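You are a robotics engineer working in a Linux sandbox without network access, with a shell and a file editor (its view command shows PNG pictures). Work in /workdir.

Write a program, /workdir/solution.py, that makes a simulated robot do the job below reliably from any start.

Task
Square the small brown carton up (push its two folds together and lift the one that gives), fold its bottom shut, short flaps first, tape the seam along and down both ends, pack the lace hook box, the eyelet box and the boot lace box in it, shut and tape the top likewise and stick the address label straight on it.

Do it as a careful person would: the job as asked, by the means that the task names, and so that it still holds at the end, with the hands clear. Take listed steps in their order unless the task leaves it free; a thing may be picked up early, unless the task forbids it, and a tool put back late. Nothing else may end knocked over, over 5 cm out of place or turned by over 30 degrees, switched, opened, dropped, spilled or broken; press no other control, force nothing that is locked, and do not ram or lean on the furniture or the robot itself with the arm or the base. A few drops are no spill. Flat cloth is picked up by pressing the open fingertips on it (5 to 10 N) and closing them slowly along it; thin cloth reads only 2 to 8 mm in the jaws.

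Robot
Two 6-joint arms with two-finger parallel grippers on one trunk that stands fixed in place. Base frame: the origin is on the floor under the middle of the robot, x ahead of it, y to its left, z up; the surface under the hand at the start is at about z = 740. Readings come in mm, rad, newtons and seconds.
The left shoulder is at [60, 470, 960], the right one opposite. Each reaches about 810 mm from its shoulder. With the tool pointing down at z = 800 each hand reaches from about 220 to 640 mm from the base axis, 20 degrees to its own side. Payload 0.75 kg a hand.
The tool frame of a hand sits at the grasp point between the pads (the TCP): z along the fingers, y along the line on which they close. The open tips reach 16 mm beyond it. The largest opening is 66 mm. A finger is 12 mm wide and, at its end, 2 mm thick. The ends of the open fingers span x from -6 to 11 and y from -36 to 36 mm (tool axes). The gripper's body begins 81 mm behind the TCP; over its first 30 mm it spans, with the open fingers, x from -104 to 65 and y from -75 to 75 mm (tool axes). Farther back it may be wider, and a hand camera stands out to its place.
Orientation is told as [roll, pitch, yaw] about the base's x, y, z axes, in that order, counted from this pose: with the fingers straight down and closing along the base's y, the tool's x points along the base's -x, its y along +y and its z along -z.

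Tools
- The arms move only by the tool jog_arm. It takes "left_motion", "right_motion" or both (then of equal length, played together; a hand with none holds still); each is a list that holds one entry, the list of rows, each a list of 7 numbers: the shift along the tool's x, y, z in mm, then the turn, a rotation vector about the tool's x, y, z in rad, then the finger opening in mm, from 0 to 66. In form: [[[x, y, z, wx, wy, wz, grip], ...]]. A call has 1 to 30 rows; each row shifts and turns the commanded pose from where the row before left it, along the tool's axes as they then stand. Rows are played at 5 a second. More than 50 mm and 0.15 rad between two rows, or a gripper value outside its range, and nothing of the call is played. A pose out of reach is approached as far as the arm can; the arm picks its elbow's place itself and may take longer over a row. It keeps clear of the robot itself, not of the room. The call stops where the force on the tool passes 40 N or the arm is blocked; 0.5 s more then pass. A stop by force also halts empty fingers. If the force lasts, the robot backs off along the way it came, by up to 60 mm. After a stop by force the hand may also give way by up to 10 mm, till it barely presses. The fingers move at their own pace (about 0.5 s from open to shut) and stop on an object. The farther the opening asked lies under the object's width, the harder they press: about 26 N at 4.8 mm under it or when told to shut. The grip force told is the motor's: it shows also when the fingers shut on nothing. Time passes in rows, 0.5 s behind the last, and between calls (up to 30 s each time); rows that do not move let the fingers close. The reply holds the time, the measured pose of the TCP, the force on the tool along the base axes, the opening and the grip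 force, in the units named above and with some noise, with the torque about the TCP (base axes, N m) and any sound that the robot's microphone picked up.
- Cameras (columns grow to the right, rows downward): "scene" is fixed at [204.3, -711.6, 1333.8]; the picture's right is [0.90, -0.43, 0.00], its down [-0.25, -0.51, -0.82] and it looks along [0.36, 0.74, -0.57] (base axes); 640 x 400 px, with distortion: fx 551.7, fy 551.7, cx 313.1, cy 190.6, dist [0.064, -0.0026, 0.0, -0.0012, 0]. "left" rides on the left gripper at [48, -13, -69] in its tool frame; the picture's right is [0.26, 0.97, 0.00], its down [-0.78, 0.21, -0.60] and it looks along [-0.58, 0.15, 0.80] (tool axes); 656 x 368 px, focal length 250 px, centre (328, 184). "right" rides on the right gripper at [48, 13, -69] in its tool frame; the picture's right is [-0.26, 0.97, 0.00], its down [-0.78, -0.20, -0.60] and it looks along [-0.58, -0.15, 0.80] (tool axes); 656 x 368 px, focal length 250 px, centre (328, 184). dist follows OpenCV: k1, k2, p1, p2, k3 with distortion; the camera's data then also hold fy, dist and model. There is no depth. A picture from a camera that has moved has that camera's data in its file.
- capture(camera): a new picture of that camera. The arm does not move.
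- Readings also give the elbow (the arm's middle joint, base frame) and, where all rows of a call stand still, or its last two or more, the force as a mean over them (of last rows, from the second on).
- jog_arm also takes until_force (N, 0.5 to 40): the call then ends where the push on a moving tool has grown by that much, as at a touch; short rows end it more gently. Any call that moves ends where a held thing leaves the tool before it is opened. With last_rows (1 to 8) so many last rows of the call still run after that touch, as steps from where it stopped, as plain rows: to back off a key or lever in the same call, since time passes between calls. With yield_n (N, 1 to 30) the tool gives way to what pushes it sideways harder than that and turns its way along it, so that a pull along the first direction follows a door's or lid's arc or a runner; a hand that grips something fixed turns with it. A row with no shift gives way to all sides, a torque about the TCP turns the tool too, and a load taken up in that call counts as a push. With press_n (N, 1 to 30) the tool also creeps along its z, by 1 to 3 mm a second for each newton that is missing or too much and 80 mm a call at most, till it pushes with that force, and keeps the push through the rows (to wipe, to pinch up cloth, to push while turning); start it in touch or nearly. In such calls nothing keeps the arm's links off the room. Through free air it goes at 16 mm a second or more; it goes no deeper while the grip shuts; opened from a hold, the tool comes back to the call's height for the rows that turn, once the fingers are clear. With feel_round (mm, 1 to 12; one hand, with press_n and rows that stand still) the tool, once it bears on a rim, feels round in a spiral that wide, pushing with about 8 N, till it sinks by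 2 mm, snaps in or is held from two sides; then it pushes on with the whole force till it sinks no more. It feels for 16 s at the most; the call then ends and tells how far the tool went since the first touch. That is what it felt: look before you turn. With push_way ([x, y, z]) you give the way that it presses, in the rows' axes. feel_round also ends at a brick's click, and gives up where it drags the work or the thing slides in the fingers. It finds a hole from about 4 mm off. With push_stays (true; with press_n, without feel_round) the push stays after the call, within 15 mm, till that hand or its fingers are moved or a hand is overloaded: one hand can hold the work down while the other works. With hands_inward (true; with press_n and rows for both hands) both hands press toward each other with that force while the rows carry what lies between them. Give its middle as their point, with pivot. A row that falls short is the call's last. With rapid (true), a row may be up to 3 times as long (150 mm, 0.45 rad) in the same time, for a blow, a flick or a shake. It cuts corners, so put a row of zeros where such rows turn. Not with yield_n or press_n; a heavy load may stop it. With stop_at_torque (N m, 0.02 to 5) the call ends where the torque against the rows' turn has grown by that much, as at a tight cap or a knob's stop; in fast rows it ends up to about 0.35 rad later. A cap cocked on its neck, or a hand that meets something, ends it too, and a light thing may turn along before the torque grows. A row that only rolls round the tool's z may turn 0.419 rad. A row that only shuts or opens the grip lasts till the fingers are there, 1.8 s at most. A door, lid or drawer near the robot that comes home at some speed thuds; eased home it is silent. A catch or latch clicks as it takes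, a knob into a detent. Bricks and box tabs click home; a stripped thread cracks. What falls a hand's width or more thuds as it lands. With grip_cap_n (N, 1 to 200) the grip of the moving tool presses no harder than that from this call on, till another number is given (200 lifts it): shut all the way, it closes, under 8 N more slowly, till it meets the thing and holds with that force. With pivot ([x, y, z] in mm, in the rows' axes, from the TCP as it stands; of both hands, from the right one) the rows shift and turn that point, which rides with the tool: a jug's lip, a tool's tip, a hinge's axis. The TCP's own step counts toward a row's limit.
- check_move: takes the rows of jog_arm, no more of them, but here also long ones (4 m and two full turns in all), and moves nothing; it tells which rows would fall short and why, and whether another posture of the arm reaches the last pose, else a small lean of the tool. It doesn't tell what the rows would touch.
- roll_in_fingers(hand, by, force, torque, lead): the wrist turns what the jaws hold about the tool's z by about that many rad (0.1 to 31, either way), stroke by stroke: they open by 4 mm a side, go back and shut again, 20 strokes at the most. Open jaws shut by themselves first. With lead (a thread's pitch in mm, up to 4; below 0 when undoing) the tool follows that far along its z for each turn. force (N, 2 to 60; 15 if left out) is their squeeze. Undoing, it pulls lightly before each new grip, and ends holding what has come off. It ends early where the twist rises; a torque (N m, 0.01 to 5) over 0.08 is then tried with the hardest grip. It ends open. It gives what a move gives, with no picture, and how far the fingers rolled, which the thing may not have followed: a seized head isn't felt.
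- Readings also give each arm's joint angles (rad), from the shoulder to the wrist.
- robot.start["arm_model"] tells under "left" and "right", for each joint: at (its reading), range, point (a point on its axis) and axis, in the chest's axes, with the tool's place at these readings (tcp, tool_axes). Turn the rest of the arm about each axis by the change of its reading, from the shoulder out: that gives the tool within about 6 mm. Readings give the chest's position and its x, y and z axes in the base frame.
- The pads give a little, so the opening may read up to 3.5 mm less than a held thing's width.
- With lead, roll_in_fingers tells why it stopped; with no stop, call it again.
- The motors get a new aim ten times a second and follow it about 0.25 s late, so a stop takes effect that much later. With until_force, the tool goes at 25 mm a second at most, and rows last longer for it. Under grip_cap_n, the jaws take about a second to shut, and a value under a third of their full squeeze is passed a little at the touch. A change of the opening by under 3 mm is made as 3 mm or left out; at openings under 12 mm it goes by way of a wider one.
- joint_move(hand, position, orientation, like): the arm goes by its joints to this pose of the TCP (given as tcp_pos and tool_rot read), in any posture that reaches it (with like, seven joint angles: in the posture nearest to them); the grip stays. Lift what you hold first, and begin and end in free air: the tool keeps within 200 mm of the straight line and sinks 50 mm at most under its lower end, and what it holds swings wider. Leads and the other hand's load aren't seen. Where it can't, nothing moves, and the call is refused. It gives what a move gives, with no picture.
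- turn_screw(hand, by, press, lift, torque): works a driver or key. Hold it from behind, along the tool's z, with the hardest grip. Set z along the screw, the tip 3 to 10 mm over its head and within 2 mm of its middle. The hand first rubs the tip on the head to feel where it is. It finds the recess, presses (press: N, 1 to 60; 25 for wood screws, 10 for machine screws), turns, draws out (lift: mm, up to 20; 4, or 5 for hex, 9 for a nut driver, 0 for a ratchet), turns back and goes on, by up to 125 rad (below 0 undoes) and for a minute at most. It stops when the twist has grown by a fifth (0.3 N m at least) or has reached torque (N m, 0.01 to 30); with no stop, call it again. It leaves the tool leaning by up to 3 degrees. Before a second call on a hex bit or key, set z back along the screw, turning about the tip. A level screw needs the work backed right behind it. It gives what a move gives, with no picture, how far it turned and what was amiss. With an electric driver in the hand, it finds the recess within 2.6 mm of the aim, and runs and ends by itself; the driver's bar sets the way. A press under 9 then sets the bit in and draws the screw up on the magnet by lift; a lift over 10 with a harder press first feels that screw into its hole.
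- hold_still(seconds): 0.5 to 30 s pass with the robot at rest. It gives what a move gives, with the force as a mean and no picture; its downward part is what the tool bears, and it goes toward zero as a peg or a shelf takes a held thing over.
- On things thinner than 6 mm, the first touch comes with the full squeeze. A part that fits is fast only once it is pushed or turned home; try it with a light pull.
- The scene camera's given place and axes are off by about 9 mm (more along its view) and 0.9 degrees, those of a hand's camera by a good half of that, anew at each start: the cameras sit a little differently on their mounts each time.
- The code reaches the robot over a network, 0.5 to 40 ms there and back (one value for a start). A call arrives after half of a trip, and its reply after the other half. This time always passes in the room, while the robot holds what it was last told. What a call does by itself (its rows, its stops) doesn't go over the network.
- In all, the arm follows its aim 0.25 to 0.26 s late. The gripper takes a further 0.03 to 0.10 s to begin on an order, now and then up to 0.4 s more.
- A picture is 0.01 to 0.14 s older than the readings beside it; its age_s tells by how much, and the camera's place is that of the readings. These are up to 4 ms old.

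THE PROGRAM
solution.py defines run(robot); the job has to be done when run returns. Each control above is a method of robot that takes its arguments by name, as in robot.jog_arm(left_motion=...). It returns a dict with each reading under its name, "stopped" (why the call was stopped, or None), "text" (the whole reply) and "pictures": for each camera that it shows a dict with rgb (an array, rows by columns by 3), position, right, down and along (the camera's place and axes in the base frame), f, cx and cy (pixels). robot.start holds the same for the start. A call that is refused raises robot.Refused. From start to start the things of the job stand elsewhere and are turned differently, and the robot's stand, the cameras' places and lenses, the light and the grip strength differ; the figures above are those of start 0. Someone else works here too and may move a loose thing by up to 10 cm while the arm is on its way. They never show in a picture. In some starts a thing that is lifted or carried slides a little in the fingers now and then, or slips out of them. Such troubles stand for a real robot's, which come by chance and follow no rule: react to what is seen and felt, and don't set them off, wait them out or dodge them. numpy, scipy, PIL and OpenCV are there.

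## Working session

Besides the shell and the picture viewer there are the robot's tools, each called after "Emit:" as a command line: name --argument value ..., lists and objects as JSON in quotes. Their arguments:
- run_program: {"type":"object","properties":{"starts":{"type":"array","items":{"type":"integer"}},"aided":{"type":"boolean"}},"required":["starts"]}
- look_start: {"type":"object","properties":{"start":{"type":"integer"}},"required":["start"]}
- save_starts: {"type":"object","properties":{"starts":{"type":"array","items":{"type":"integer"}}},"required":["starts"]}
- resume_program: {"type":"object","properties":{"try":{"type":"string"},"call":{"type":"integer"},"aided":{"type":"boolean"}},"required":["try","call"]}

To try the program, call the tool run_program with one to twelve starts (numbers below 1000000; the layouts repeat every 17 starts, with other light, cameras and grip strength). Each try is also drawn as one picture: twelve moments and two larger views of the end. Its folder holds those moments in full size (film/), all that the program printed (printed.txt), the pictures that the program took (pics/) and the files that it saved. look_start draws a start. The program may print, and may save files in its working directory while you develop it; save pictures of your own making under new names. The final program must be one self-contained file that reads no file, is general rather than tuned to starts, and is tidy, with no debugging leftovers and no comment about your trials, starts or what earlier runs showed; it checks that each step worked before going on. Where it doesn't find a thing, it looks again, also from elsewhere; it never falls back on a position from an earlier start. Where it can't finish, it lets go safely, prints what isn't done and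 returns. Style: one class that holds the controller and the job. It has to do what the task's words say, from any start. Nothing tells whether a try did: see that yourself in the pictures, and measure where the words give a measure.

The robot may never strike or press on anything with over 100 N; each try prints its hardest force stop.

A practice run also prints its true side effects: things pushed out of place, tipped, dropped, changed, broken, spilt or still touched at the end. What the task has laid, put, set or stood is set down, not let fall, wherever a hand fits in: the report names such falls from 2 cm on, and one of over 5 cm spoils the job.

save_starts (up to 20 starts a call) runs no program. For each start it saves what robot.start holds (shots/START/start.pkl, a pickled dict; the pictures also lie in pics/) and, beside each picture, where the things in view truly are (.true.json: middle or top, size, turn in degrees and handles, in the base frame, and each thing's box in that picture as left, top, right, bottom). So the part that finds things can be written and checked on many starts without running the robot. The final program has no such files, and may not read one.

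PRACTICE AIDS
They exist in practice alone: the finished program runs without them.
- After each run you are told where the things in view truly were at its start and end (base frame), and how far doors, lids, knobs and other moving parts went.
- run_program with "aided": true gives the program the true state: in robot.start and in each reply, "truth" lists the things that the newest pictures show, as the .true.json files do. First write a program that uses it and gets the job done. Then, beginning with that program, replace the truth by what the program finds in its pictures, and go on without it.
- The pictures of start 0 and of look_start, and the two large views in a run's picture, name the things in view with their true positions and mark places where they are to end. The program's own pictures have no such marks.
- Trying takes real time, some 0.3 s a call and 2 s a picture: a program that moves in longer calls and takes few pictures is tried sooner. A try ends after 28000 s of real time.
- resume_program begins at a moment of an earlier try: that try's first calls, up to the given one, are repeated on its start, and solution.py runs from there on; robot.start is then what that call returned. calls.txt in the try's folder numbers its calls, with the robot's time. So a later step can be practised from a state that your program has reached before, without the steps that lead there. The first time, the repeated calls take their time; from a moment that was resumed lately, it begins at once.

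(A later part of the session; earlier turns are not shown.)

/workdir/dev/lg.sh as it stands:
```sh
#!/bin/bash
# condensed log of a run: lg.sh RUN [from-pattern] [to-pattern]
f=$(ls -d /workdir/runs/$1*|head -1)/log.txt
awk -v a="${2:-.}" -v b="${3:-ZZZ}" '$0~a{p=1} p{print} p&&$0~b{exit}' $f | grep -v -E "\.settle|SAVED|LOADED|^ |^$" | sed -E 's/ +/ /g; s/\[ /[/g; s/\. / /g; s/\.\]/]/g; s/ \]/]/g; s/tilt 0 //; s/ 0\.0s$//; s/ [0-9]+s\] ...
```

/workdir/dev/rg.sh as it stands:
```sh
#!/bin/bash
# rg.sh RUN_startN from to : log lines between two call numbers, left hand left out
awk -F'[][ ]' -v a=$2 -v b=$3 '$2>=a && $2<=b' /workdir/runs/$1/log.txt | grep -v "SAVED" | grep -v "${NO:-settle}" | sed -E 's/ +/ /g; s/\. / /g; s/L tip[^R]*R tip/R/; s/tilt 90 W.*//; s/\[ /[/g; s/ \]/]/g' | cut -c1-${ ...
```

```bash
cd /workdir; f() { W=220 dev/lg.sh $1 | awk -F'[][ ]' -v a=$2 -v b=$3 '$2>=a && $2<=b' | sed -E 's/\{leftB: 90, frontB: 90, backB: 90, rightB: 90/{/; s/tilt 90 W.*//' | grep -v set_down; echo; }; f 097_start171 484 512; f 097_start175 428 482; f 097_start183 425 500
```

```text
[485] measure carton [80, 81] from [362.8 -183.8 53.7 93.3 3.1 2.4 0.7 15.1] to [362.8 -184.1 53.7 93.1 3.1 2.5 0.6 14.8] sup 0.91 sh 0.88 TRUE [366.9 -184.6 792] 54.0 
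[485] choose left (0, 70, 0, 2) room 10 [64 19 105 -23 48 73]
[487] measure boot lace box [82] from [333.8 98.3 -5 749] to [331.1 98.9 -4.8 749] sup 1.00 sh 0.92 TRUE [338.0, 99.0, 764.0] -95.0 tilt 0
[488] .pick:1788 L tip[334.9 99.9 784.8] m[0.8 1.3 -0.2] F[-6 10 4] 
[492] .pick:1790 L tip[334.7 99.6 761.6] m[0.6 1 1.6] F[2 -3 4] 
[494] .fingers:514 L tip[335 98.4 759.9] m[0.9 -0.2 -0.1] F[-1 3 4] 
[494] TROUBLE pack2 the fingers missed the boot lace box @pack>pass_on>pick
[495] .fingers:514 R tip[279.3 -699.5 1099.1] m[-4.5 0.9 -0.6] F[4 -2 2] 
[500] .fingers:514 R tip[277.7 -699.2 1100] m[-6.1 1.2 0.3] F[4 -4 5] 
[511] measure carton [83, 84, 85] from [362.8 -184.1 53.7 93.1 3.1 2.5 0.6 14.8] to [363.1 -183.5 53.6 92.5 3.6 3.8 1.1 0.8] sup 0.90 sh 0.95 TRUE [366.9 -184.6 792] 54.0 
[511] ===== pack2

[428] .pick:1788 L tip[320.8 116.4 786.9] m[-0.7 -2.4 -0.1] F[-2 4 4] 
[432] .pick:1790 L tip[321.9 117.1 763.8] m[0.5 -1.7 1.8] F[1 -3 4] 
[434] .fingers:514 L tip[321.2 119.5 760.4] m[-0.2 0.7 -1.6] F[-2 3 5] w49.2 g32.9 
[435] .pick:1795 L tip[322 121.9 827.6] m[0.6 3.2 -4.4] F[-1 2 -9] w49.2 g33.1 
[443] .fingers:514 L tip[485.3 -0.8 775.7] m[2.3 -0.8 7.7] F[-5 8 -4] 
[444] .lay_down:1834 L tip[484.6 -2.8 873.5] m[1.6 -2.8 15.5] F[-3 4 -6] 
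[445] choose right (0, 66, 18, -4) room 16 [55 53 47 -21 68 61]
[447] measure eyelet box [76] from [480 0 0 740] to [479.5 1.7 -0.1 740] sup 1.00 sh 0.90 TRUE [485.0, -2.0, 756.0] -89.0 tilt 0
[448] .pick:1788 R tip[504.2 -0.1 786] m[2.5 -1.7 1.8] F[-15 -18 2] 
[452] .pick:1790 R tip[502 3.1 764.1] m[0.4 1.4 4.8] F[-11 -15 7] 
[456] .fingers:514 R tip[500.7 -5 750.7] m[-0.9 -6.6 -8.5] F[-2 -2 3] 
[456] TROUBLE pack1 the fingers missed the eyelet box @pack>pick
[460] .fingers:514 L tip[379.5 467.8 1100] m[-1.6 -2.2 0.4] F[4 -0 1] 
[465] .fingers:514 L tip[380.9 468 1097.6] m[-0.2 -2 -2] F[8 -1 4] 
[474] measure carton [77, 78, 79] from [364.7 -183.6 52.3 92.6 1.8 2.3 2.1 14.1] to [365 -182.9 52.3 91.7 2.2 2.5 2.4 2.2] sup 0.92 sh 0.98 TRUE [368.4 -185.7 792] 52.0 
[474] ===== pack1
[478] measure carton [80, 81] from [365 -182.9 52.3 91.7 2.2 2.5 2.4 2.2] to [365.1 -182.9 52.2 92 1.6 3.7 2.3 2.2] sup 0.87 sh 0.88 TRUE [368.4 -185.7 792] 52.0 
[478] choose right (0, 66, 18, -4) room 13 [56 53 46 -21 69 61]
[480] measure eyelet box [82] from [479.5 1.7 -0.1 740] to [431.5 49.7 -8.1 740] sup 0.00 sh 0.00 TRUE [478.0, -70.0, 756.0] -92.0 tilt 0
[480] measure eyelet box [82] from [470 -60 -10 740] to [471.7 -64.4 -1.9 740] sup 0.85 sh 0.93 TRUE [478.0, -70.0, 756.0] -92.0 tilt 0
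[480] WHY [carton#9/s20@3/6, far@0/6]
[480] choose right (0, 66, 18, -4) room -25 [52 39 72 -23 57 65]
[480] TROUBLE pack1 there is no room for the right hand @pack>pick>reach_for>prepare
[481] .fingers:514 R tip[470.3 0.2 846.3] m[1.3 -1.5 -1.1] F[0 2 4] 

[426] .pick:1790 L tip[344.5 251.2 765.7] m[-0.2 1.2 0.7] F[2 -2 5] 
[427] .fingers:514 L tip[344.3 251.2 765.5] m[-0.4 1.2 0.5] F[2 -2 7] w49.6 g24.8 
[428] .pick:1795 L tip[344.8 250.6 833.5] m[0 0.7 -1.5] F[-0 0 -11] w49.6 g24.8 
[436] .fingers:514 L tip[464.9 -1.6 773.9] m[1.9 -1.6 2.9] F[6 -9 -3] 
[437] .lay_down:1834 L tip[465.9 -0.8 871.5] m[2.9 -0.8 10.5] F[-1 2 -7] 
[438] choose right (0, 66, 20, -4) room 14 [57 49 52 -22 66 64]
[440] measure lace hook box [79] from [460 0 0 740] to [462.1 -1.9 -0.3 740] sup 1.00 sh 0.99 TRUE [462.0, 1.0, 757.0] -90.0 tilt 0
[441] .pick:1788 R tip[489.8 -1.1 786.7] m[3.5 0.9 -0.6] F[-13 -18 2] 
[445] .pick:1790 R tip[486.2 -1.9 764] m[-0.1 0.1 1.7] F[-3 -2 4] 
[448] .fingers:514 R tip[485.6 -1.7 763.5] m[-0.7 0.3 1.2] F[-1 -1 2] 
[448] TROUBLE pack0 the fingers missed the lace hook box @pack>pick
[451] .fingers:514 L tip[382.6 468.8 1099.7] m[1.5 -1.2 0] F[4 -1 0] 
[456] .fingers:514 L tip[382 470.3 1100.8] m[0.9 0.3 1.2] F[8 -1 4] 
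[465] measure carton [80, 81, 82] from [360.4 -184.1 52.9 92.3 2.3 2.9 1 1] to [360.4 -183.6 53 91.2 3 4.5 1.3 0.9] sup 0.89 sh 0.98 TRUE [360.3 -183.4 792] 53.0 
[465] ===== pack0
[469] measure carton [83, 84] from [360.4 -183.6 53 91.2 3 4.5 1.3 0.9] to [360.4 -184.1 53.1 92.2 2.5 3 1 0.9] sup 0.94 sh 0.99 TRUE [360.3 -183.4 792] 53.0 
[469] choose right (0, 66, 20, -4) room 14 [57 49 52 -22 66 64]
[471] measure lace hook box [85] from [462.1 -1.9 -0.3 740] to [402.1 58.1 7.7 740] sup 0.00 sh 0.00 TRUE [500.0, 91.0, 757.0] -90.0 tilt 0
[471] measure lace hook box [85] from [500 85 10 740] to [499.9 87.9 0.2 740] sup 1.00 sh 0.99 TRUE [500.0, 91.0, 757.0] -90.0 tilt 0
[471] WHY [far@0/6, far@0/6]
[471] choose right None room -inf 0.0
[471] TROUBLE pack0 there is no room for the right hand @pack>pick>reach_for>prepare
[472] .fingers:514 R tip[455.7 -2.1 849.7] m[1.9 -0.3 -0.6] F[-5 -7 2] 
[475] .fingers:514 L tip[379.5 472.2 1099] m[-1.6 2.2 -0.6] F[5 -0 0] 
[478] .fingers:514 R tip[382 -470.9 1096.9] m[0.8 -0.9 -2.8] F[6 2 4] 
[481] .fingers:514 L tip[382.2 472.6 1099] m[1 2.6 -0.7] F[7 -1 3] 
[490] measure carton [86, 87, 88] from [360.4 -184.1 53.1 92.2 2.5 3 1 0.9] to [360.6 -184 52.9 91.4 3.4 4.9 1 1.9] sup 0.89 sh 0.98 TRUE [360.3 -183.4 792] 53.0 
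[490] ===== pack0
[494] measure carton [89, 90] from [360.6 -184 52.9 91.4 3.4 4.9 1 1.9] to [360.4 -184.1 52.8 92.3 2.2 2.9 1.2 0.9] sup 0.99 sh 0.99 TRUE [360.3 -183.4 792] 53.0 
[494] choose left (0, 70, 0, 2) room 15 [48 39 72 -18 57 56]
[496] measure lace hook box [91] from [499.9 87.9 0.2 740] to [499.7 88.7 -0.4 740] sup 0.96 sh 0.98 TRUE [500.0, 91.0, 757.0] -90.0 tilt 0
[497] .pick:1788 L tip[504.8 88.1 784.4] m[2.1 -0.7 3.4] F[-11 12 2] 
```

```bash
cd /workdir; sed -n 1,140p src/40_survey.py
```

```text
    # ---------------------------------------------------------------------------------------------------- survey

    def calibration_poses(self, hand, count):
        """Joint angles, as different from each other as can be, at which the hand's camera sees the flat carton."""
        carton, obstacles, usable = self.things['carton'].at, self.obstacles(), []
        for _ in range(2500):
            target = np.r_[carton[:2], TABLE] + yawed(carton[2]) @ self.random.uniform([-70, -80, 0], [210, 80, 0])
            pose = self.vantage(hand, target, *self.random.uniform([-180, 35, 200, -180], [180, 90, 430, 180]))
            q = inverse(hand, [pose], self.random.choice([1, -1]))
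            if np.isfinite(q).all() and abs(q[0, 4]) > 0.3 and self.room(hand, q, obstacles)[0] > 25:
                usable.append(q[0])
        usable, chosen = np.array(usable), [self.arm[hand].goal]
        for _ in range(count):
            nearest = np.linalg.norm((usable[:, None] - chosen) * [2, 2, 2, 1, 1.5, 1], axis=2).min(1)
            chosen.append(usable[nearest.argmax()])
        for i in range(1, count):
            chosen[i:] = sorted(chosen[i:], key=lambda q: row_count(chosen[i - 1], q))
        return chosen[1:]

    def calibrate(self, views):
        """Find the joints' offsets and the cameras' mounts from views of the flat carton; gives the fit's support."""
        carton = self.things['carton']

        def shape(values):
            self.mount = dict(zip(self.mount, values[3:21].reshape(3, 6).copy()))
            for hand, offset in zip(SIDE, np.radians(values[21:]).reshape(2, 6)):
                arm = self.arm[hand]
                arm.goal, arm.offset = arm.goal + offset - arm.offset, offset
            return carton.shape(np.r_[values[:3], carton.at[3]])

        spread = [40, 40, 8] + [15, 15, 15, 1.5, 1.5, 1.5] + [12, 12, 12, 1, 1, 1] * 2 + [2, 1, 1, 5, 5, 5] * 2
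        values, support = self.align(views, carton.colours, shape, np.r_[carton.at[:3], np.zeros(30)], spread,
                                     (45, 30, 20, 12, 7, 4, 3))
        shape(values)
        carton.at[:3] = values[:3]
        return support

    def overview(self, hand, spread=0):
        """Pictures of a hand's half of the table, taken from a little elsewhere if a spread is given."""
        side, views = SIDE[hand], []
        for x, y in product((320, 490), [170 if hand == 'left' else -500]):
            target = np.r_[[x, y] + self.random.normal(0, spread, 2), TABLE + 30]
            views.append(self.peek(hand, target, side * self.random.normal(12, spread), 70, 370))
        return views

    def add(self, name, shape, at, marks=(), more=(), spread=(12, 12, 8, 0), yaws=range(-90, 90, 10), bulk=None):
        """Enter a thing: its shape, the parameters of that and their spread, its colours, and what it fills."""
        self.things[name] = Record(shape=shape, at=np.array(at, float), spread=spread, marks=marks, colours=marks + more,
                                   yaws=yaws, bulk=bulk, least=-np.inf)
        return self.things[name]

    def recognise(self, name, views, guess):
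        """Fit a thing to the views from this guess on, and take the fit if they bear it out."""
        thing = self.things[name]
        at, support = self.measure(views, thing, guess)
        share = self.share(views, thing.colours, thing.shape(at))
        if share > 0.6 and support > (max(0.1, 1.1 - share) if name in GOODS else 0.45):
            thing.at = at
        return thing.at is at

    def find(self, name, views, hand):
        """Search the table for a thing; if these views do not show it well, look again from elsewhere."""
        for attempt in range(4):
            if self.recognise(name, views, self.scan(views, self.things[name])):
                return
            views = self.overview(hand, 40) + (self.overview(other(hand), 40) if attempt else [])
        raise RuntimeError(f'the {name} was not found')

    def refresh(self, name, views, hand):
        """Measure a thing anew, or search for it if it has gone; gives how far it is from where it was thought."""
        thing = self.things[name]
        before = thing.at
        if not self.recognise(name, views, before):
            self.find(name, views, hand)
        return np.linalg.norm(thing.at[:2] - before[:2]) + 1.5 * abs(wrap(thing.at[2] - before[2], 180))

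    def inspect(self, name, *hands, dip=50, distance=380):
        """Measure a thing with these hands' cameras and the scene camera; gives the views."""
        middle, views = np.vstack(self.things[name].shape(self.things[name].at)).mean(0), []
        for hand in hands:
            views.append(self.peek(hand, middle, bearing(middle - shoulder(hand)), dip, distance))
            self.park(hand)
        views.append(self.snap('scene'))
        self.refresh(name, views, hands[0])
        return views

    def reach_for(self, hand, name, way, choices, opening, ignore=()):
        """Go to the start of the best way to a thing, and again as long as it is then seen elsewhere; gives the way."""
        for _ in range(4):
            choice = self.prepare(hand, ((choice, way(*choice)) for choice in choices), (name, *ignore), opening)
            goal = self.arm[hand].goal
            if self.refresh(name, [self.snap(hand)], hand) < 15 and self.arm[hand].goal is goal:
                return way(*choice)
        raise RuntimeError(f'the {name} does not stay in its place')

    def survey(self):
        """Calibrate on the flat carton, then find everything else."""
        self.add('unknown', resting([block((520, 1400, 85))]), (450, -100, 0, TABLE))
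        for camera in self.mount:
            self.snap(camera)
        for hand in SIDE:
            self.park(hand)
        carton = self.add('carton', lying_carton, (400, 0, 0, 2), ('card',), ('amber',), yaws=range(-175, 0, 5))
        for _ in range(3):
            views = [self.snap('scene')]
            self.find('carton', views, 'right')
            for hand in SIDE:
                for q in self.calibration_poses(hand, 11):
                    with suppress(RuntimeError):
                        self.travel(hand, q)
                        views.append(self.snap(hand))
                self.park(hand)
            views.append(self.snap('scene'))
            before, after = (self.measure([view], carton, carton.at)[0] for view in (views[0], views[-1]))
            if np.abs(before - after).max() < 4 and self.calibrate(views[:-1]) > 0.7:
                break
        else:
            raise RuntimeError('the cameras could not be calibrated')
        left, right = self.overview('left') + views[-1:], self.overview('right') + views[-1:]
        mat, cells = self.plan_view(views + left + right, ('mat',), TABLE)
        self.edge = cells[np.argmax((mat[:, np.abs(cells[0, :, 1] + 200) < 400] > 0.3).mean(1) > 0.35), 0, 0]
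        for name, (colour, size) in GOODS.items():
            self.add(name, resting([block(size)]), (400, 0, 0, TABLE + BOARD[2]), (colour, 'white'))
            self.find(name, left, 'left')
        board = self.add('board', resting([block(BOARD)]), (400, 0, 0, TABLE), ('card',))
        board.at = self.measure(left, board, np.r_[self.things['eyelet box'].at[:3], TABLE])[0]
        self.add('label', resting([block(LABEL)]), (400, 0, 0, TABLE + FEEDER[2]), ('white',),
                 bulk=resting([block(LABEL), block(FEEDER, 25) - Z * FEEDER[2]]))
        self.find('label', left, 'left')
        self.add('tape gun', resting(GUN_BODY[:2]), (400, 0, 0, TABLE + 29), ('red', 'amber'), ('cloth',),
                 yaws=range(-60, 61, 10), bulk=resting(GUN_BODY))
        self.find('tape gun', right, 'right')
        del self.things['unknown']
```

```bash
cd /workdir; f() { W=220 dev/lg.sh $1 | awk -F'[][ ]' -v a=$2 -v b=$3 '$2>=a && $2<=b' | sed -E 's/\{leftB: 90, frontB: 90, backB: 90, rightB: 90/{/; s/tilt 90 W.*//' | grep -v set_down; echo; }; f 097_start171 512 535 | head -8; f 097_start170 630 690 | grep -E "lace|TROUBLE|pick"; cat dev/t44.py; echo; grep -h "sup 0.00" runs/09*/log.txt | grep -E "box" | wc -l; for d in runs/09[1-7]_start*; do grep -A1 -E "measure .* box.*sup 0\.[0-2]" $d/log.txt | grep "measure" | sed -E 's/ +/ /g' | cut -c1-170 | sed "s|^|${d#runs/} |" | head -2; done
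```

```text
[515] measure carton [86, 87] from [363.1 -183.5 53.6 92.5 3.6 3.8 1.1 0.8] to [363 -184 53.8 93 3.3 2.7 0.5 15.7] sup 0.91 sh 0.88 TRUE [366.9 -184.6 792] 54.0 
[515] choose left (0, 70, 0, 2) room 10 [64 19 105 -23 48 74]
[517] measure boot lace box [88] from [331.1 98.9 -4.8 749] to [332.4 169.3 -8 749] sup 0.99 sh 0.92 TRUE [338.0, 170.0, 764.0] -99.0 tilt 0
[517] choose left (0, 70, 0, 2) room 10 [58 9 121 -24 40 68]
[519] measure boot lace box [89] from [332.4 169.3 -8 749] to [330.2 169.5 -8.9 749] sup 1.00 sh 0.92 TRUE [338.0, 170.0, 764.0] -99.0 tilt 0
[520] .pick:1788 L tip[334.4 171.7 784.5] m[1.2 2.6 -0.5] F[-7 8 4] 
[524] .pick:1790 L tip[333.3 170.8 760.8] m[0.1 1.7 0.8] F[2 -3 5] 
[528] .fingers:514 L tip[333.3 170.2 759.8] m[0.1 1.2 -0.2] F[-4 5 4] w42.8 g26.0 
[644] measure lace hook box [99] from [304.2 0.6 -0.6 740] to [305.8 1.8 0 740] sup 1.00 sh 1.00 TRUE [307.0, -1.0, 757.0] 90.0 tilt 0
[645] .pick:1788 R tip[329.6 1.3 787.4] m[-0.4 -0.5 0.2] F[-5 -13 3] 
[646] .pick:1790 R tip[330.9 3.6 764.2] m[0.9 1.8 1.9] F[0 2 4] 
[650] TROUBLE pack0 the fingers missed the lace hook box @pack>pick
[675] measure lace hook box [105] from [305.8 1.8 0 740] to [245.8 61.8 16 740] sup 0.00 sh 0.00 TRUE [278.0, -71.0, 757.0] 90.0 tilt 0
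[675] measure lace hook box [105] from [280 -65 -10 740] to [276.9 -68.1 -1.5 740] sup 1.00 sh 0.99 TRUE [278.0, -71.0, 757.0] 90.0 tilt 0
[677] measure lace hook box [106] from [276.9 -68.1 -1.5 740] to [276.6 -68 -0.7 740] sup 1.00 sh 1.00 TRUE [278.0, -71.0, 757.0] 90.0 tilt 0
[678] .pick:1788 R tip[301.1 -68.1 787.4] m[0.3 0.2 0.1] F[-5 -11 3] 
[679] .pick:1790 R tip[304.5 -63.8 770.1] m[3.7 4.5 7.8] F[-2 0 12] TRUE [367.6 -184.4 793] 52.0 
[684] .pick:1795 R tip[293.9 -73.3 810.8] m[-6.9 -5 -21.4] F[-1 -2 -10] w49.7 g32.6 TRUE [367.5 -185.5 792] 52.0 
exec(open('/workdir/dev/mock.py').read())
from collections import Counter
s=Mock(12); s.load(sorted(glob.glob('/workdir/tmp/ck/'+sys.argv[1]+'*'))[0]); s.edge=285; s.call('hold_still')
for k,t in s.things.items(): print(k,t.at[:4])
name='lace hook box'
print([ (g,max(-99,s.choose('right',[(None,s.picking_way(name,*g))],(name,*SIDE),66).room),why(s,'right',s.picking_way(name,*g),(name,*SIDE),66)) for g in s.packing_grasps(name)])
print('left',[ (g,round(max(-99,s.choose('left',[(None,s.picking_way(name,*g))],(name,*SIDE),66).room))) for g in PASSING_GRASPS])
res=[]
for at in np.array(list(product(range(300,600,20),range(-120,160,20),(0,-30,30,-60,60,90),[TABLE])),float):
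    with s.supposing(name,at):
        s.edge=0; lw=s.leeway(s.things[name].shape(at),name)
        if lw<0: continue
        r=max(s.choose('right',[(None,s.picking_way(name,*g))],(name,*SIDE),66).room for g in s.packing_grasps(name))
        if r<-5: continue
        l=[round(max(-99,s.choose('left',[(None,s.picking_way(name,*g))],(name,*SIDE),66).room)) for g in PASSING_GRASPS]
        res.append((at[:3].tolist(),round(lw),round(r),l))
for r in sorted(res,key=lambda r:-min(r[1]/2,r[2]-4,max(r[3])))[:14]: print(r)

12
091_start125 [86 174s] measure lace hook box [27, 28, 26] from [375. 375. -80. 749.] to [423. 495. -62. 749.] sup 0.00 sh 1.00 TRUE [379.0, 367.0, 766.0] -85.0 tilt 0
091_start125 [90 180s] measure lace hook box [31, 32] from [365. 360. 10. 749.] to [378.8 366.8 5.9 749. ] sup 0.52 sh 1.00 TRUE [379.0, 367.0, 766.0] -85.0 tilt 0
091_start126 [662 1299s] measure eyelet box [101] from [283.3 -18.6 -0.8 740. ] to [223.3 29.4 15.2 740. ] sup 0.00 sh 0.00 TRUE [464.0, 49.0, 756.0] -18.0 tilt 0
091_start126 [662 1299s] measure eyelet box [101] from [450. 45. 30. 740.] to [468. 56.4 74.7 740. ] sup 0.81 sh 0.87 TRUE [464.0, 49.0, 756.0] -18.0 tilt 0
091_start128 [90 200s] measure eyelet box [27, 28, 26] from [610. 170. 30. 749.] to [544. 170. 64. 749.] sup 0.00 sh 1.00 TRUE [327.0, 224.0, 765.0] 91.0 tilt 0
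091_start128 [94 209s] measure eyelet box [31, 32] from [325. 220. 10. 749.] to [320.9 222.9 1.6 749. ] sup 0.97 sh 0.86 TRUE [327.0, 224.0, 765.0] 91.0 tilt 0
091_start129 [93 187s] measure eyelet box [26, 27, 25] from [325. 105. 50. 749.] to [327.2 106.4 45.9 749. ] sup 0.28 sh 0.67 TRUE [328.0, 110.0, 765.0] -91.0 tilt 0
091_start129 [97 193s] measure eyelet box [30, 31] from [330. 110. 0. 749.] to [331.3 112.9 -1.4 749. ] sup 0.96 sh 0.84 TRUE [328.0, 110.0, 765.0] -91.0 tilt 0
093_start136 [74 193s] measure boot lace box [27, 28, 26] from [345. 315. -10. 749.] to [440.6 478.9 -47.7 749. ] sup 0.02 sh 1.00 TRUE [351.0, 325.0, 764.0] 86.0 tilt 0
093_start136 [78 199s] measure boot lace box [31, 32] from [345. 315. 0. 749.] to [348. 417. -24. 749.] sup 0.00 sh 1.00 TRUE [351.0, 325.0, 764.0] 86.0 tilt 0
093_start142 [75 198s] measure lace hook box [27, 28, 26] from [370. 360. -10. 749.] to [436.1 503.1 0.9 749. ] sup 0.21 sh 1.00 TRUE [379.0, 367.0, 766.0] -85.0 tilt 0
093_start142 [75 198s] measure eyelet box [27, 28, 26] from [380. 260. 60. 749.] to [386.6 278.3 6.1 749. ] sup 0.90 sh 0.84 TRUE [386.0, 280.0, 765.0] -85.0 tilt 0
095_start165 [419 900s] measure lace hook box [73] from [260. -20. -30. 740.] to [211.8 -92.2 -46.1 740. ] sup 0.04 sh 0.99 TRUE [181.0, 46.0, 63.0] -169.0 tilt 0
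095_start165 [419 900s] measure lace hook box [73] from [225. -80. -90. 740.] to [ 219.7 -105.1 -108. 740. ] sup 0.05 sh 0.99 TRUE [181.0, 46.0, 63.0] -169.0 tilt 0
097_start170 [675 1472s] measure lace hook box [105] from [305.8 1.8 0. 740. ] to [245.8 61.8 16. 740. ] sup 0.00 sh 0.00 TRUE [278.0, -71.0, 757.0] 90.0 tilt 0
097_start170 [675 1472s] measure lace hook box [105] from [280. -65. -10. 740.] to [276.9 -68.1 -1.5 740. ] sup 1.00 sh 0.99 TRUE [278.0, -71.0, 757.0] 90.0 tilt 0
097_start171 [74 204s] measure eyelet box [27, 28, 26] from [335. 175. 50. 749.] to [332.6 186.2 50.5 749. ] sup 0.20 sh 0.65 TRUE [346.0, 183.0, 765.0] -95.0 tilt 0
097_start171 [78 210s] measure eyelet box [31, 32] from [335. 185. -10. 749.] to [339.7 184. -4.9 749. ] sup 0.72 sh 0.85 TRUE [346.0, 183.0, 765.0] -95.0 tilt 0
097_start175 [480 1007s] measure eyelet box [82] from [479.5 1.7 -0.1 740. ] to [431.5 49.7 -8.1 740. ] sup 0.00 sh 0.00 TRUE [478.0, -70.0, 756.0] -92.0 tilt 0
097_start175 [480 1007s] measure eyelet box [82] from [470. -60. -10. 740.] to [471.7 -64.4 -1.9 740. ] sup 0.85 sh 0.93 TRUE [478.0, -70.0, 756.0] -92.0 tilt 0
097_start182 [78 196s] measure lace hook box [27, 28, 26] from [390. 220. 0. 749.] to [395.1 216.6 0.2 749. ] sup 0.21 sh 1.00 TRUE [393.0, 220.0, 766.0] -90.0 tilt 0
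097_start182 [78 196s] measure eyelet box [27, 28, 26] from [385. 135. 10. 749.] to [394.9 131.3 0.1 749. ] sup 0.74 sh 0.76 TRUE [393.0, 133.0, 765.0] -90.0 tilt 0
097_start183 [471 981s] measure lace hook box [85] from [462.1 -1.9 -0.3 740. ] to [402.1 58.1 7.7 740. ] sup 0.00 sh 0.00 TRUE [500.0, 91.0, 757.0] -90.0 tilt 0
097_start183 [471 981s] measure lace hook box [85] from [500. 85. 10. 740.] to [499.9 87.9 0.2 740. ] sup 1.00 sh 0.99 TRUE [500.0, 91.0, 757.0] -90.0 tilt 0
```

```bash
cd /workdir; f() { W=260 dev/lg.sh $1 | awk -F'[][ ]' -v a=$2 -v b=$3 '$2>=a && $2<=b' | sed -E 's/\{leftB: 90, frontB: 90, backB: 90, rightB: 90/{/; s/tilt 90 W.*//' | grep -v set_down; echo; }; grep -E "!!|TROUBLE|=====" runs/097_start181/log.txt | grep -v heard | cut -c1-190 | sed -n 6,60p; W=200 dev/rg.sh 097_start181 340 375 | head -30
```

```text
[261 608s] ===== crease1
[274 632s]   !! jog_arm ['stopped in row 4 (right hand): the held thing left the tool; the commanded pose is now the measured one'] [-2.1  0.6 -3.8] [2.9 2.8 2.1]
[309 731s] ===== shift1
[335 776s] ===== tape1
[370 833s]   !! jog_arm ['stopped in row 7 (right hand): the held thing left the tool; the commanded pose is now the measured one'] [-3.2  5.   1.7] [ 0.3  1.2 -3.2]
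[370 833s] TROUBLE tape1 the move was stopped (stopped in row 7 (right hand): the held thing left the tool; the commanded pose is now the measured one) @shut_and_tape>fetch_gun
[389 874s] ===== tape1
[473 1016s]   !! jog_arm ["right hand out of reach, approached as far as the arm can: row 1 (row 1: the arm would meet the robot's body; short by 17.0 mm and 0.017 rad)"] [ 3.8 -5.4 -2.7] [ 
[473 1016s] TROUBLE tape1 the move was stopped (out of reach) @shut_and_tape>return_gun>move
[494 1061s] ===== tape1
[502 1079s] ===== turn
[528 1163s] ===== shift2
[554 1205s] ===== pack0
[610 1293s] ===== pack1
[625 1314s]   !! jog_arm ['stopped in row 5 (left hand): the held thing left the tool; the commanded pose is now the measured one'] [ 0.5 -1.9  0.7] [ 1.5 -2.9  3.7]
[625 1314s] TROUBLE pack1 the move was stopped (stopped in row 5 (left hand): the held thing left the tool; the commanded pose is now the measured one) @pack>pass_on>pick>nudge>move
[644 1352s] ===== pack1
[658 1375s]   !! jog_arm ['stopped in row 5 (left hand): the held thing left the tool; the commanded pose is now the measured one'] [ 1.2 -2.9  0.2] [ 1.9 -3.3  3.5]
[658 1375s] TROUBLE pack1 the move was stopped (stopped in row 5 (left hand): the held thing left the tool; the commanded pose is now the measured one) @pack>pass_on>pick>nudge>move
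[677 1412s] ===== pack1
[725 1494s] ===== pack2
[778 1577s] ===== crease2
[823 1688s] ===== tape2
[894 1820s]   !! jog_arm ["right hand out of reach, approached as far as the arm can: row 19 (row 19: the arm would meet the robot's body; short by 3.0 mm and 0.052 rad)"] [  2.1 -10.8  -2.1
[894 1820s] TROUBLE tape2 the move was stopped (out of reach) @shut_and_tape>return_gun
[901 1834s]   !! jog_arm ["right hand out of reach, approached as far as the arm can: row 1 (row 1: the arm would meet the robot's body; short by 8.0 mm and 0.035 rad)"] [ 1.7 -7.9 -1.8] [-0
[910 1856s]   !! jog_arm ["right hand out of reach, approached as far as the arm can: row 1 (row 1: the arm would meet the robot's body; short by 3.0 mm and 0.0 rad)"] [ 5.4 -0.7  1.1] [-0.9
[922 1883s] ===== tape2
[929 1900s] TROUBLE tape2 KeyError('tape gun')e gun', 'right', dip=70, distance=330)
[932 1910s]   !! jog_arm ['stopped in row 13 (right hand): the held thing left the tool; the commanded pose is now the measured one'] [-1.   0.7 -3.4] [ 1.1 -1.4 -0.8]
[949 1944s] ===== tape2
[988 2012s] TROUBLE tape2 the tape gun was not found @shut_and_tape>inspect>refresh>find
[1005 2050s] ===== tape2
[1044 2119s] TROUBLE tape2 the tape gun was not found @shut_and_tape>inspect>refresh>find
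[340 785s] choose left ((38, 36), 0) room 33 [68 19 89 -24 23 29.] 0.0s
[342 790s] .face_flaps:1376 R[460.1 -222.2 964.8] m[0.3 0.9 -2] F[10 3 3] 
[346 795s] .shut_long_flaps:1441 R[438.2 -189.9 963.1] m[5.8 -7.4 5.9] F[18 0 3] TRUE [406.2 -151.3 861] -146.0 
[347 797s] .shut_long_flaps:1447 R[425.5 -169 944.2] m[3.2 -1.4 11.7] F[12 2 7] TRUE [406.9 -150.9 861] -146.0 
[348 799s] .shut_long_flaps:1447 R[421.4 -162.2 914.1] m[0.7 3 4.3] F[9 4 20] w50.8 g0.6 TRUE [407.9 -151.9 861] -146.0 
[349 803s] .shut_long_flaps:1447 R[424.1 -166.5 913.9] m[3.4 -1.2 4.2] F[6 0 19] TRUE [409.9 -155.9 861] -146.0 
[350 805s] .shut_long_flaps:1449 R[422.6 -164.6 914.2] m[1.9 0.7 4.5] F[5 1 18] TRUE [408.5 -154.6 861] -146.0 
[351 806s] .shut_long_flaps:1450 R[422.1 -163.9 914.2] m[1.4 1.4 4.4] F[-5 -3 15] TRUE [407.5 -154.6 861] -146.0 
[352 807s] .shut_long_flaps:1451 R[422.1 -163.8 913.9] m[1.4 1.4 4.1] F[-3 -2 14] TRUE [407.5 -153.6 861] -146.0 
[356 814s] measure carton [74, 75] from [402.7 -150.3 34.1 87.2 90 90 90 90] to [402.6 -156.9 34.4 86.6 90 88.1 90 90] sup 0.78 sh 0.96 TRUE [407.5 -153.6 861] -146.0 
[356 814s] choose right (6,) room 11 [11 6 165 13 -46 -2.] 0.0s
[358 819s] measure tape gun [76] from [444.7 -429.1 -0.5 769] to [439.1 -430.3 -1.3 769] sup 0.55 sh 0.90 TRUE [448.0, -430.0, 769.0] 0.0 tilt 0
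[359 820s] .fetch_gun:1505 R[365.8 -445.2 763.8] m[-0.1 1 -2] F[-2 0 10] TRUE [407.5 -153.6 861] -146.0 
[362 823s] .fetch_gun:1507 R[369.8 -446.9 757] m[-0.1 -0.6 3.2] F[-2 -2 9] 
[363 824s] .fetch_gun:1508 R[391.2 -447.8 756.9] m[-0.7 -1 3.1] F[-10 0 -9] 
[364 825s] .fetch_gun:1510 R[383.4 -446.9 756.4] m[-0.3 -0.3 2.6] F[7 0 3] 
[368 830s] .fingers:514 R[383.2 -445.9 752.3] m[-0.5 0.7 -1.5] F[2 -1 -7] w21.8 g25.7 
[369 831s] .fetch_gun:1518 R[590.3 -482.8 797.8] m[0.9 1.4 1.8] F[2 2 -17] w21.8 g26.1 ROLLER[-29.5 -376 -113.8] turned[-0.1 -0.2 0.1] axle[-0.3 57.3] 
[370 833s] !! jog_arm ['stopped in row 7 (right hand): the held thing left the tool; the commanded pose is now the measured one'] [-3.2 5 1.7] [0.3 1.2 -3.2]
[370 833s] .fetch_gun:1519 R tip[576.4 -529.6 819] m[0 0 0] F[0 1 -3] ROLLER[-43.1 -387.8 -145.5] turned[-27.1 1.6 15.2] axle[0 57.3] TRUE [407.5 -153.6 861] -146.0 
[370 833s] TROUBLE tape1 the move was stopped (stopped in row 7 (right hand): the held thing left the tool; the commanded pose is now the measured one) @shut_and_tape>fetch_gun
[374 841s] .fingers:514 L tip[361.9 -184.5 921.9] m[0.2 -1 3.7] F[1 -2 2] TRUE [407.5 -153.6 861] -146.0 
```

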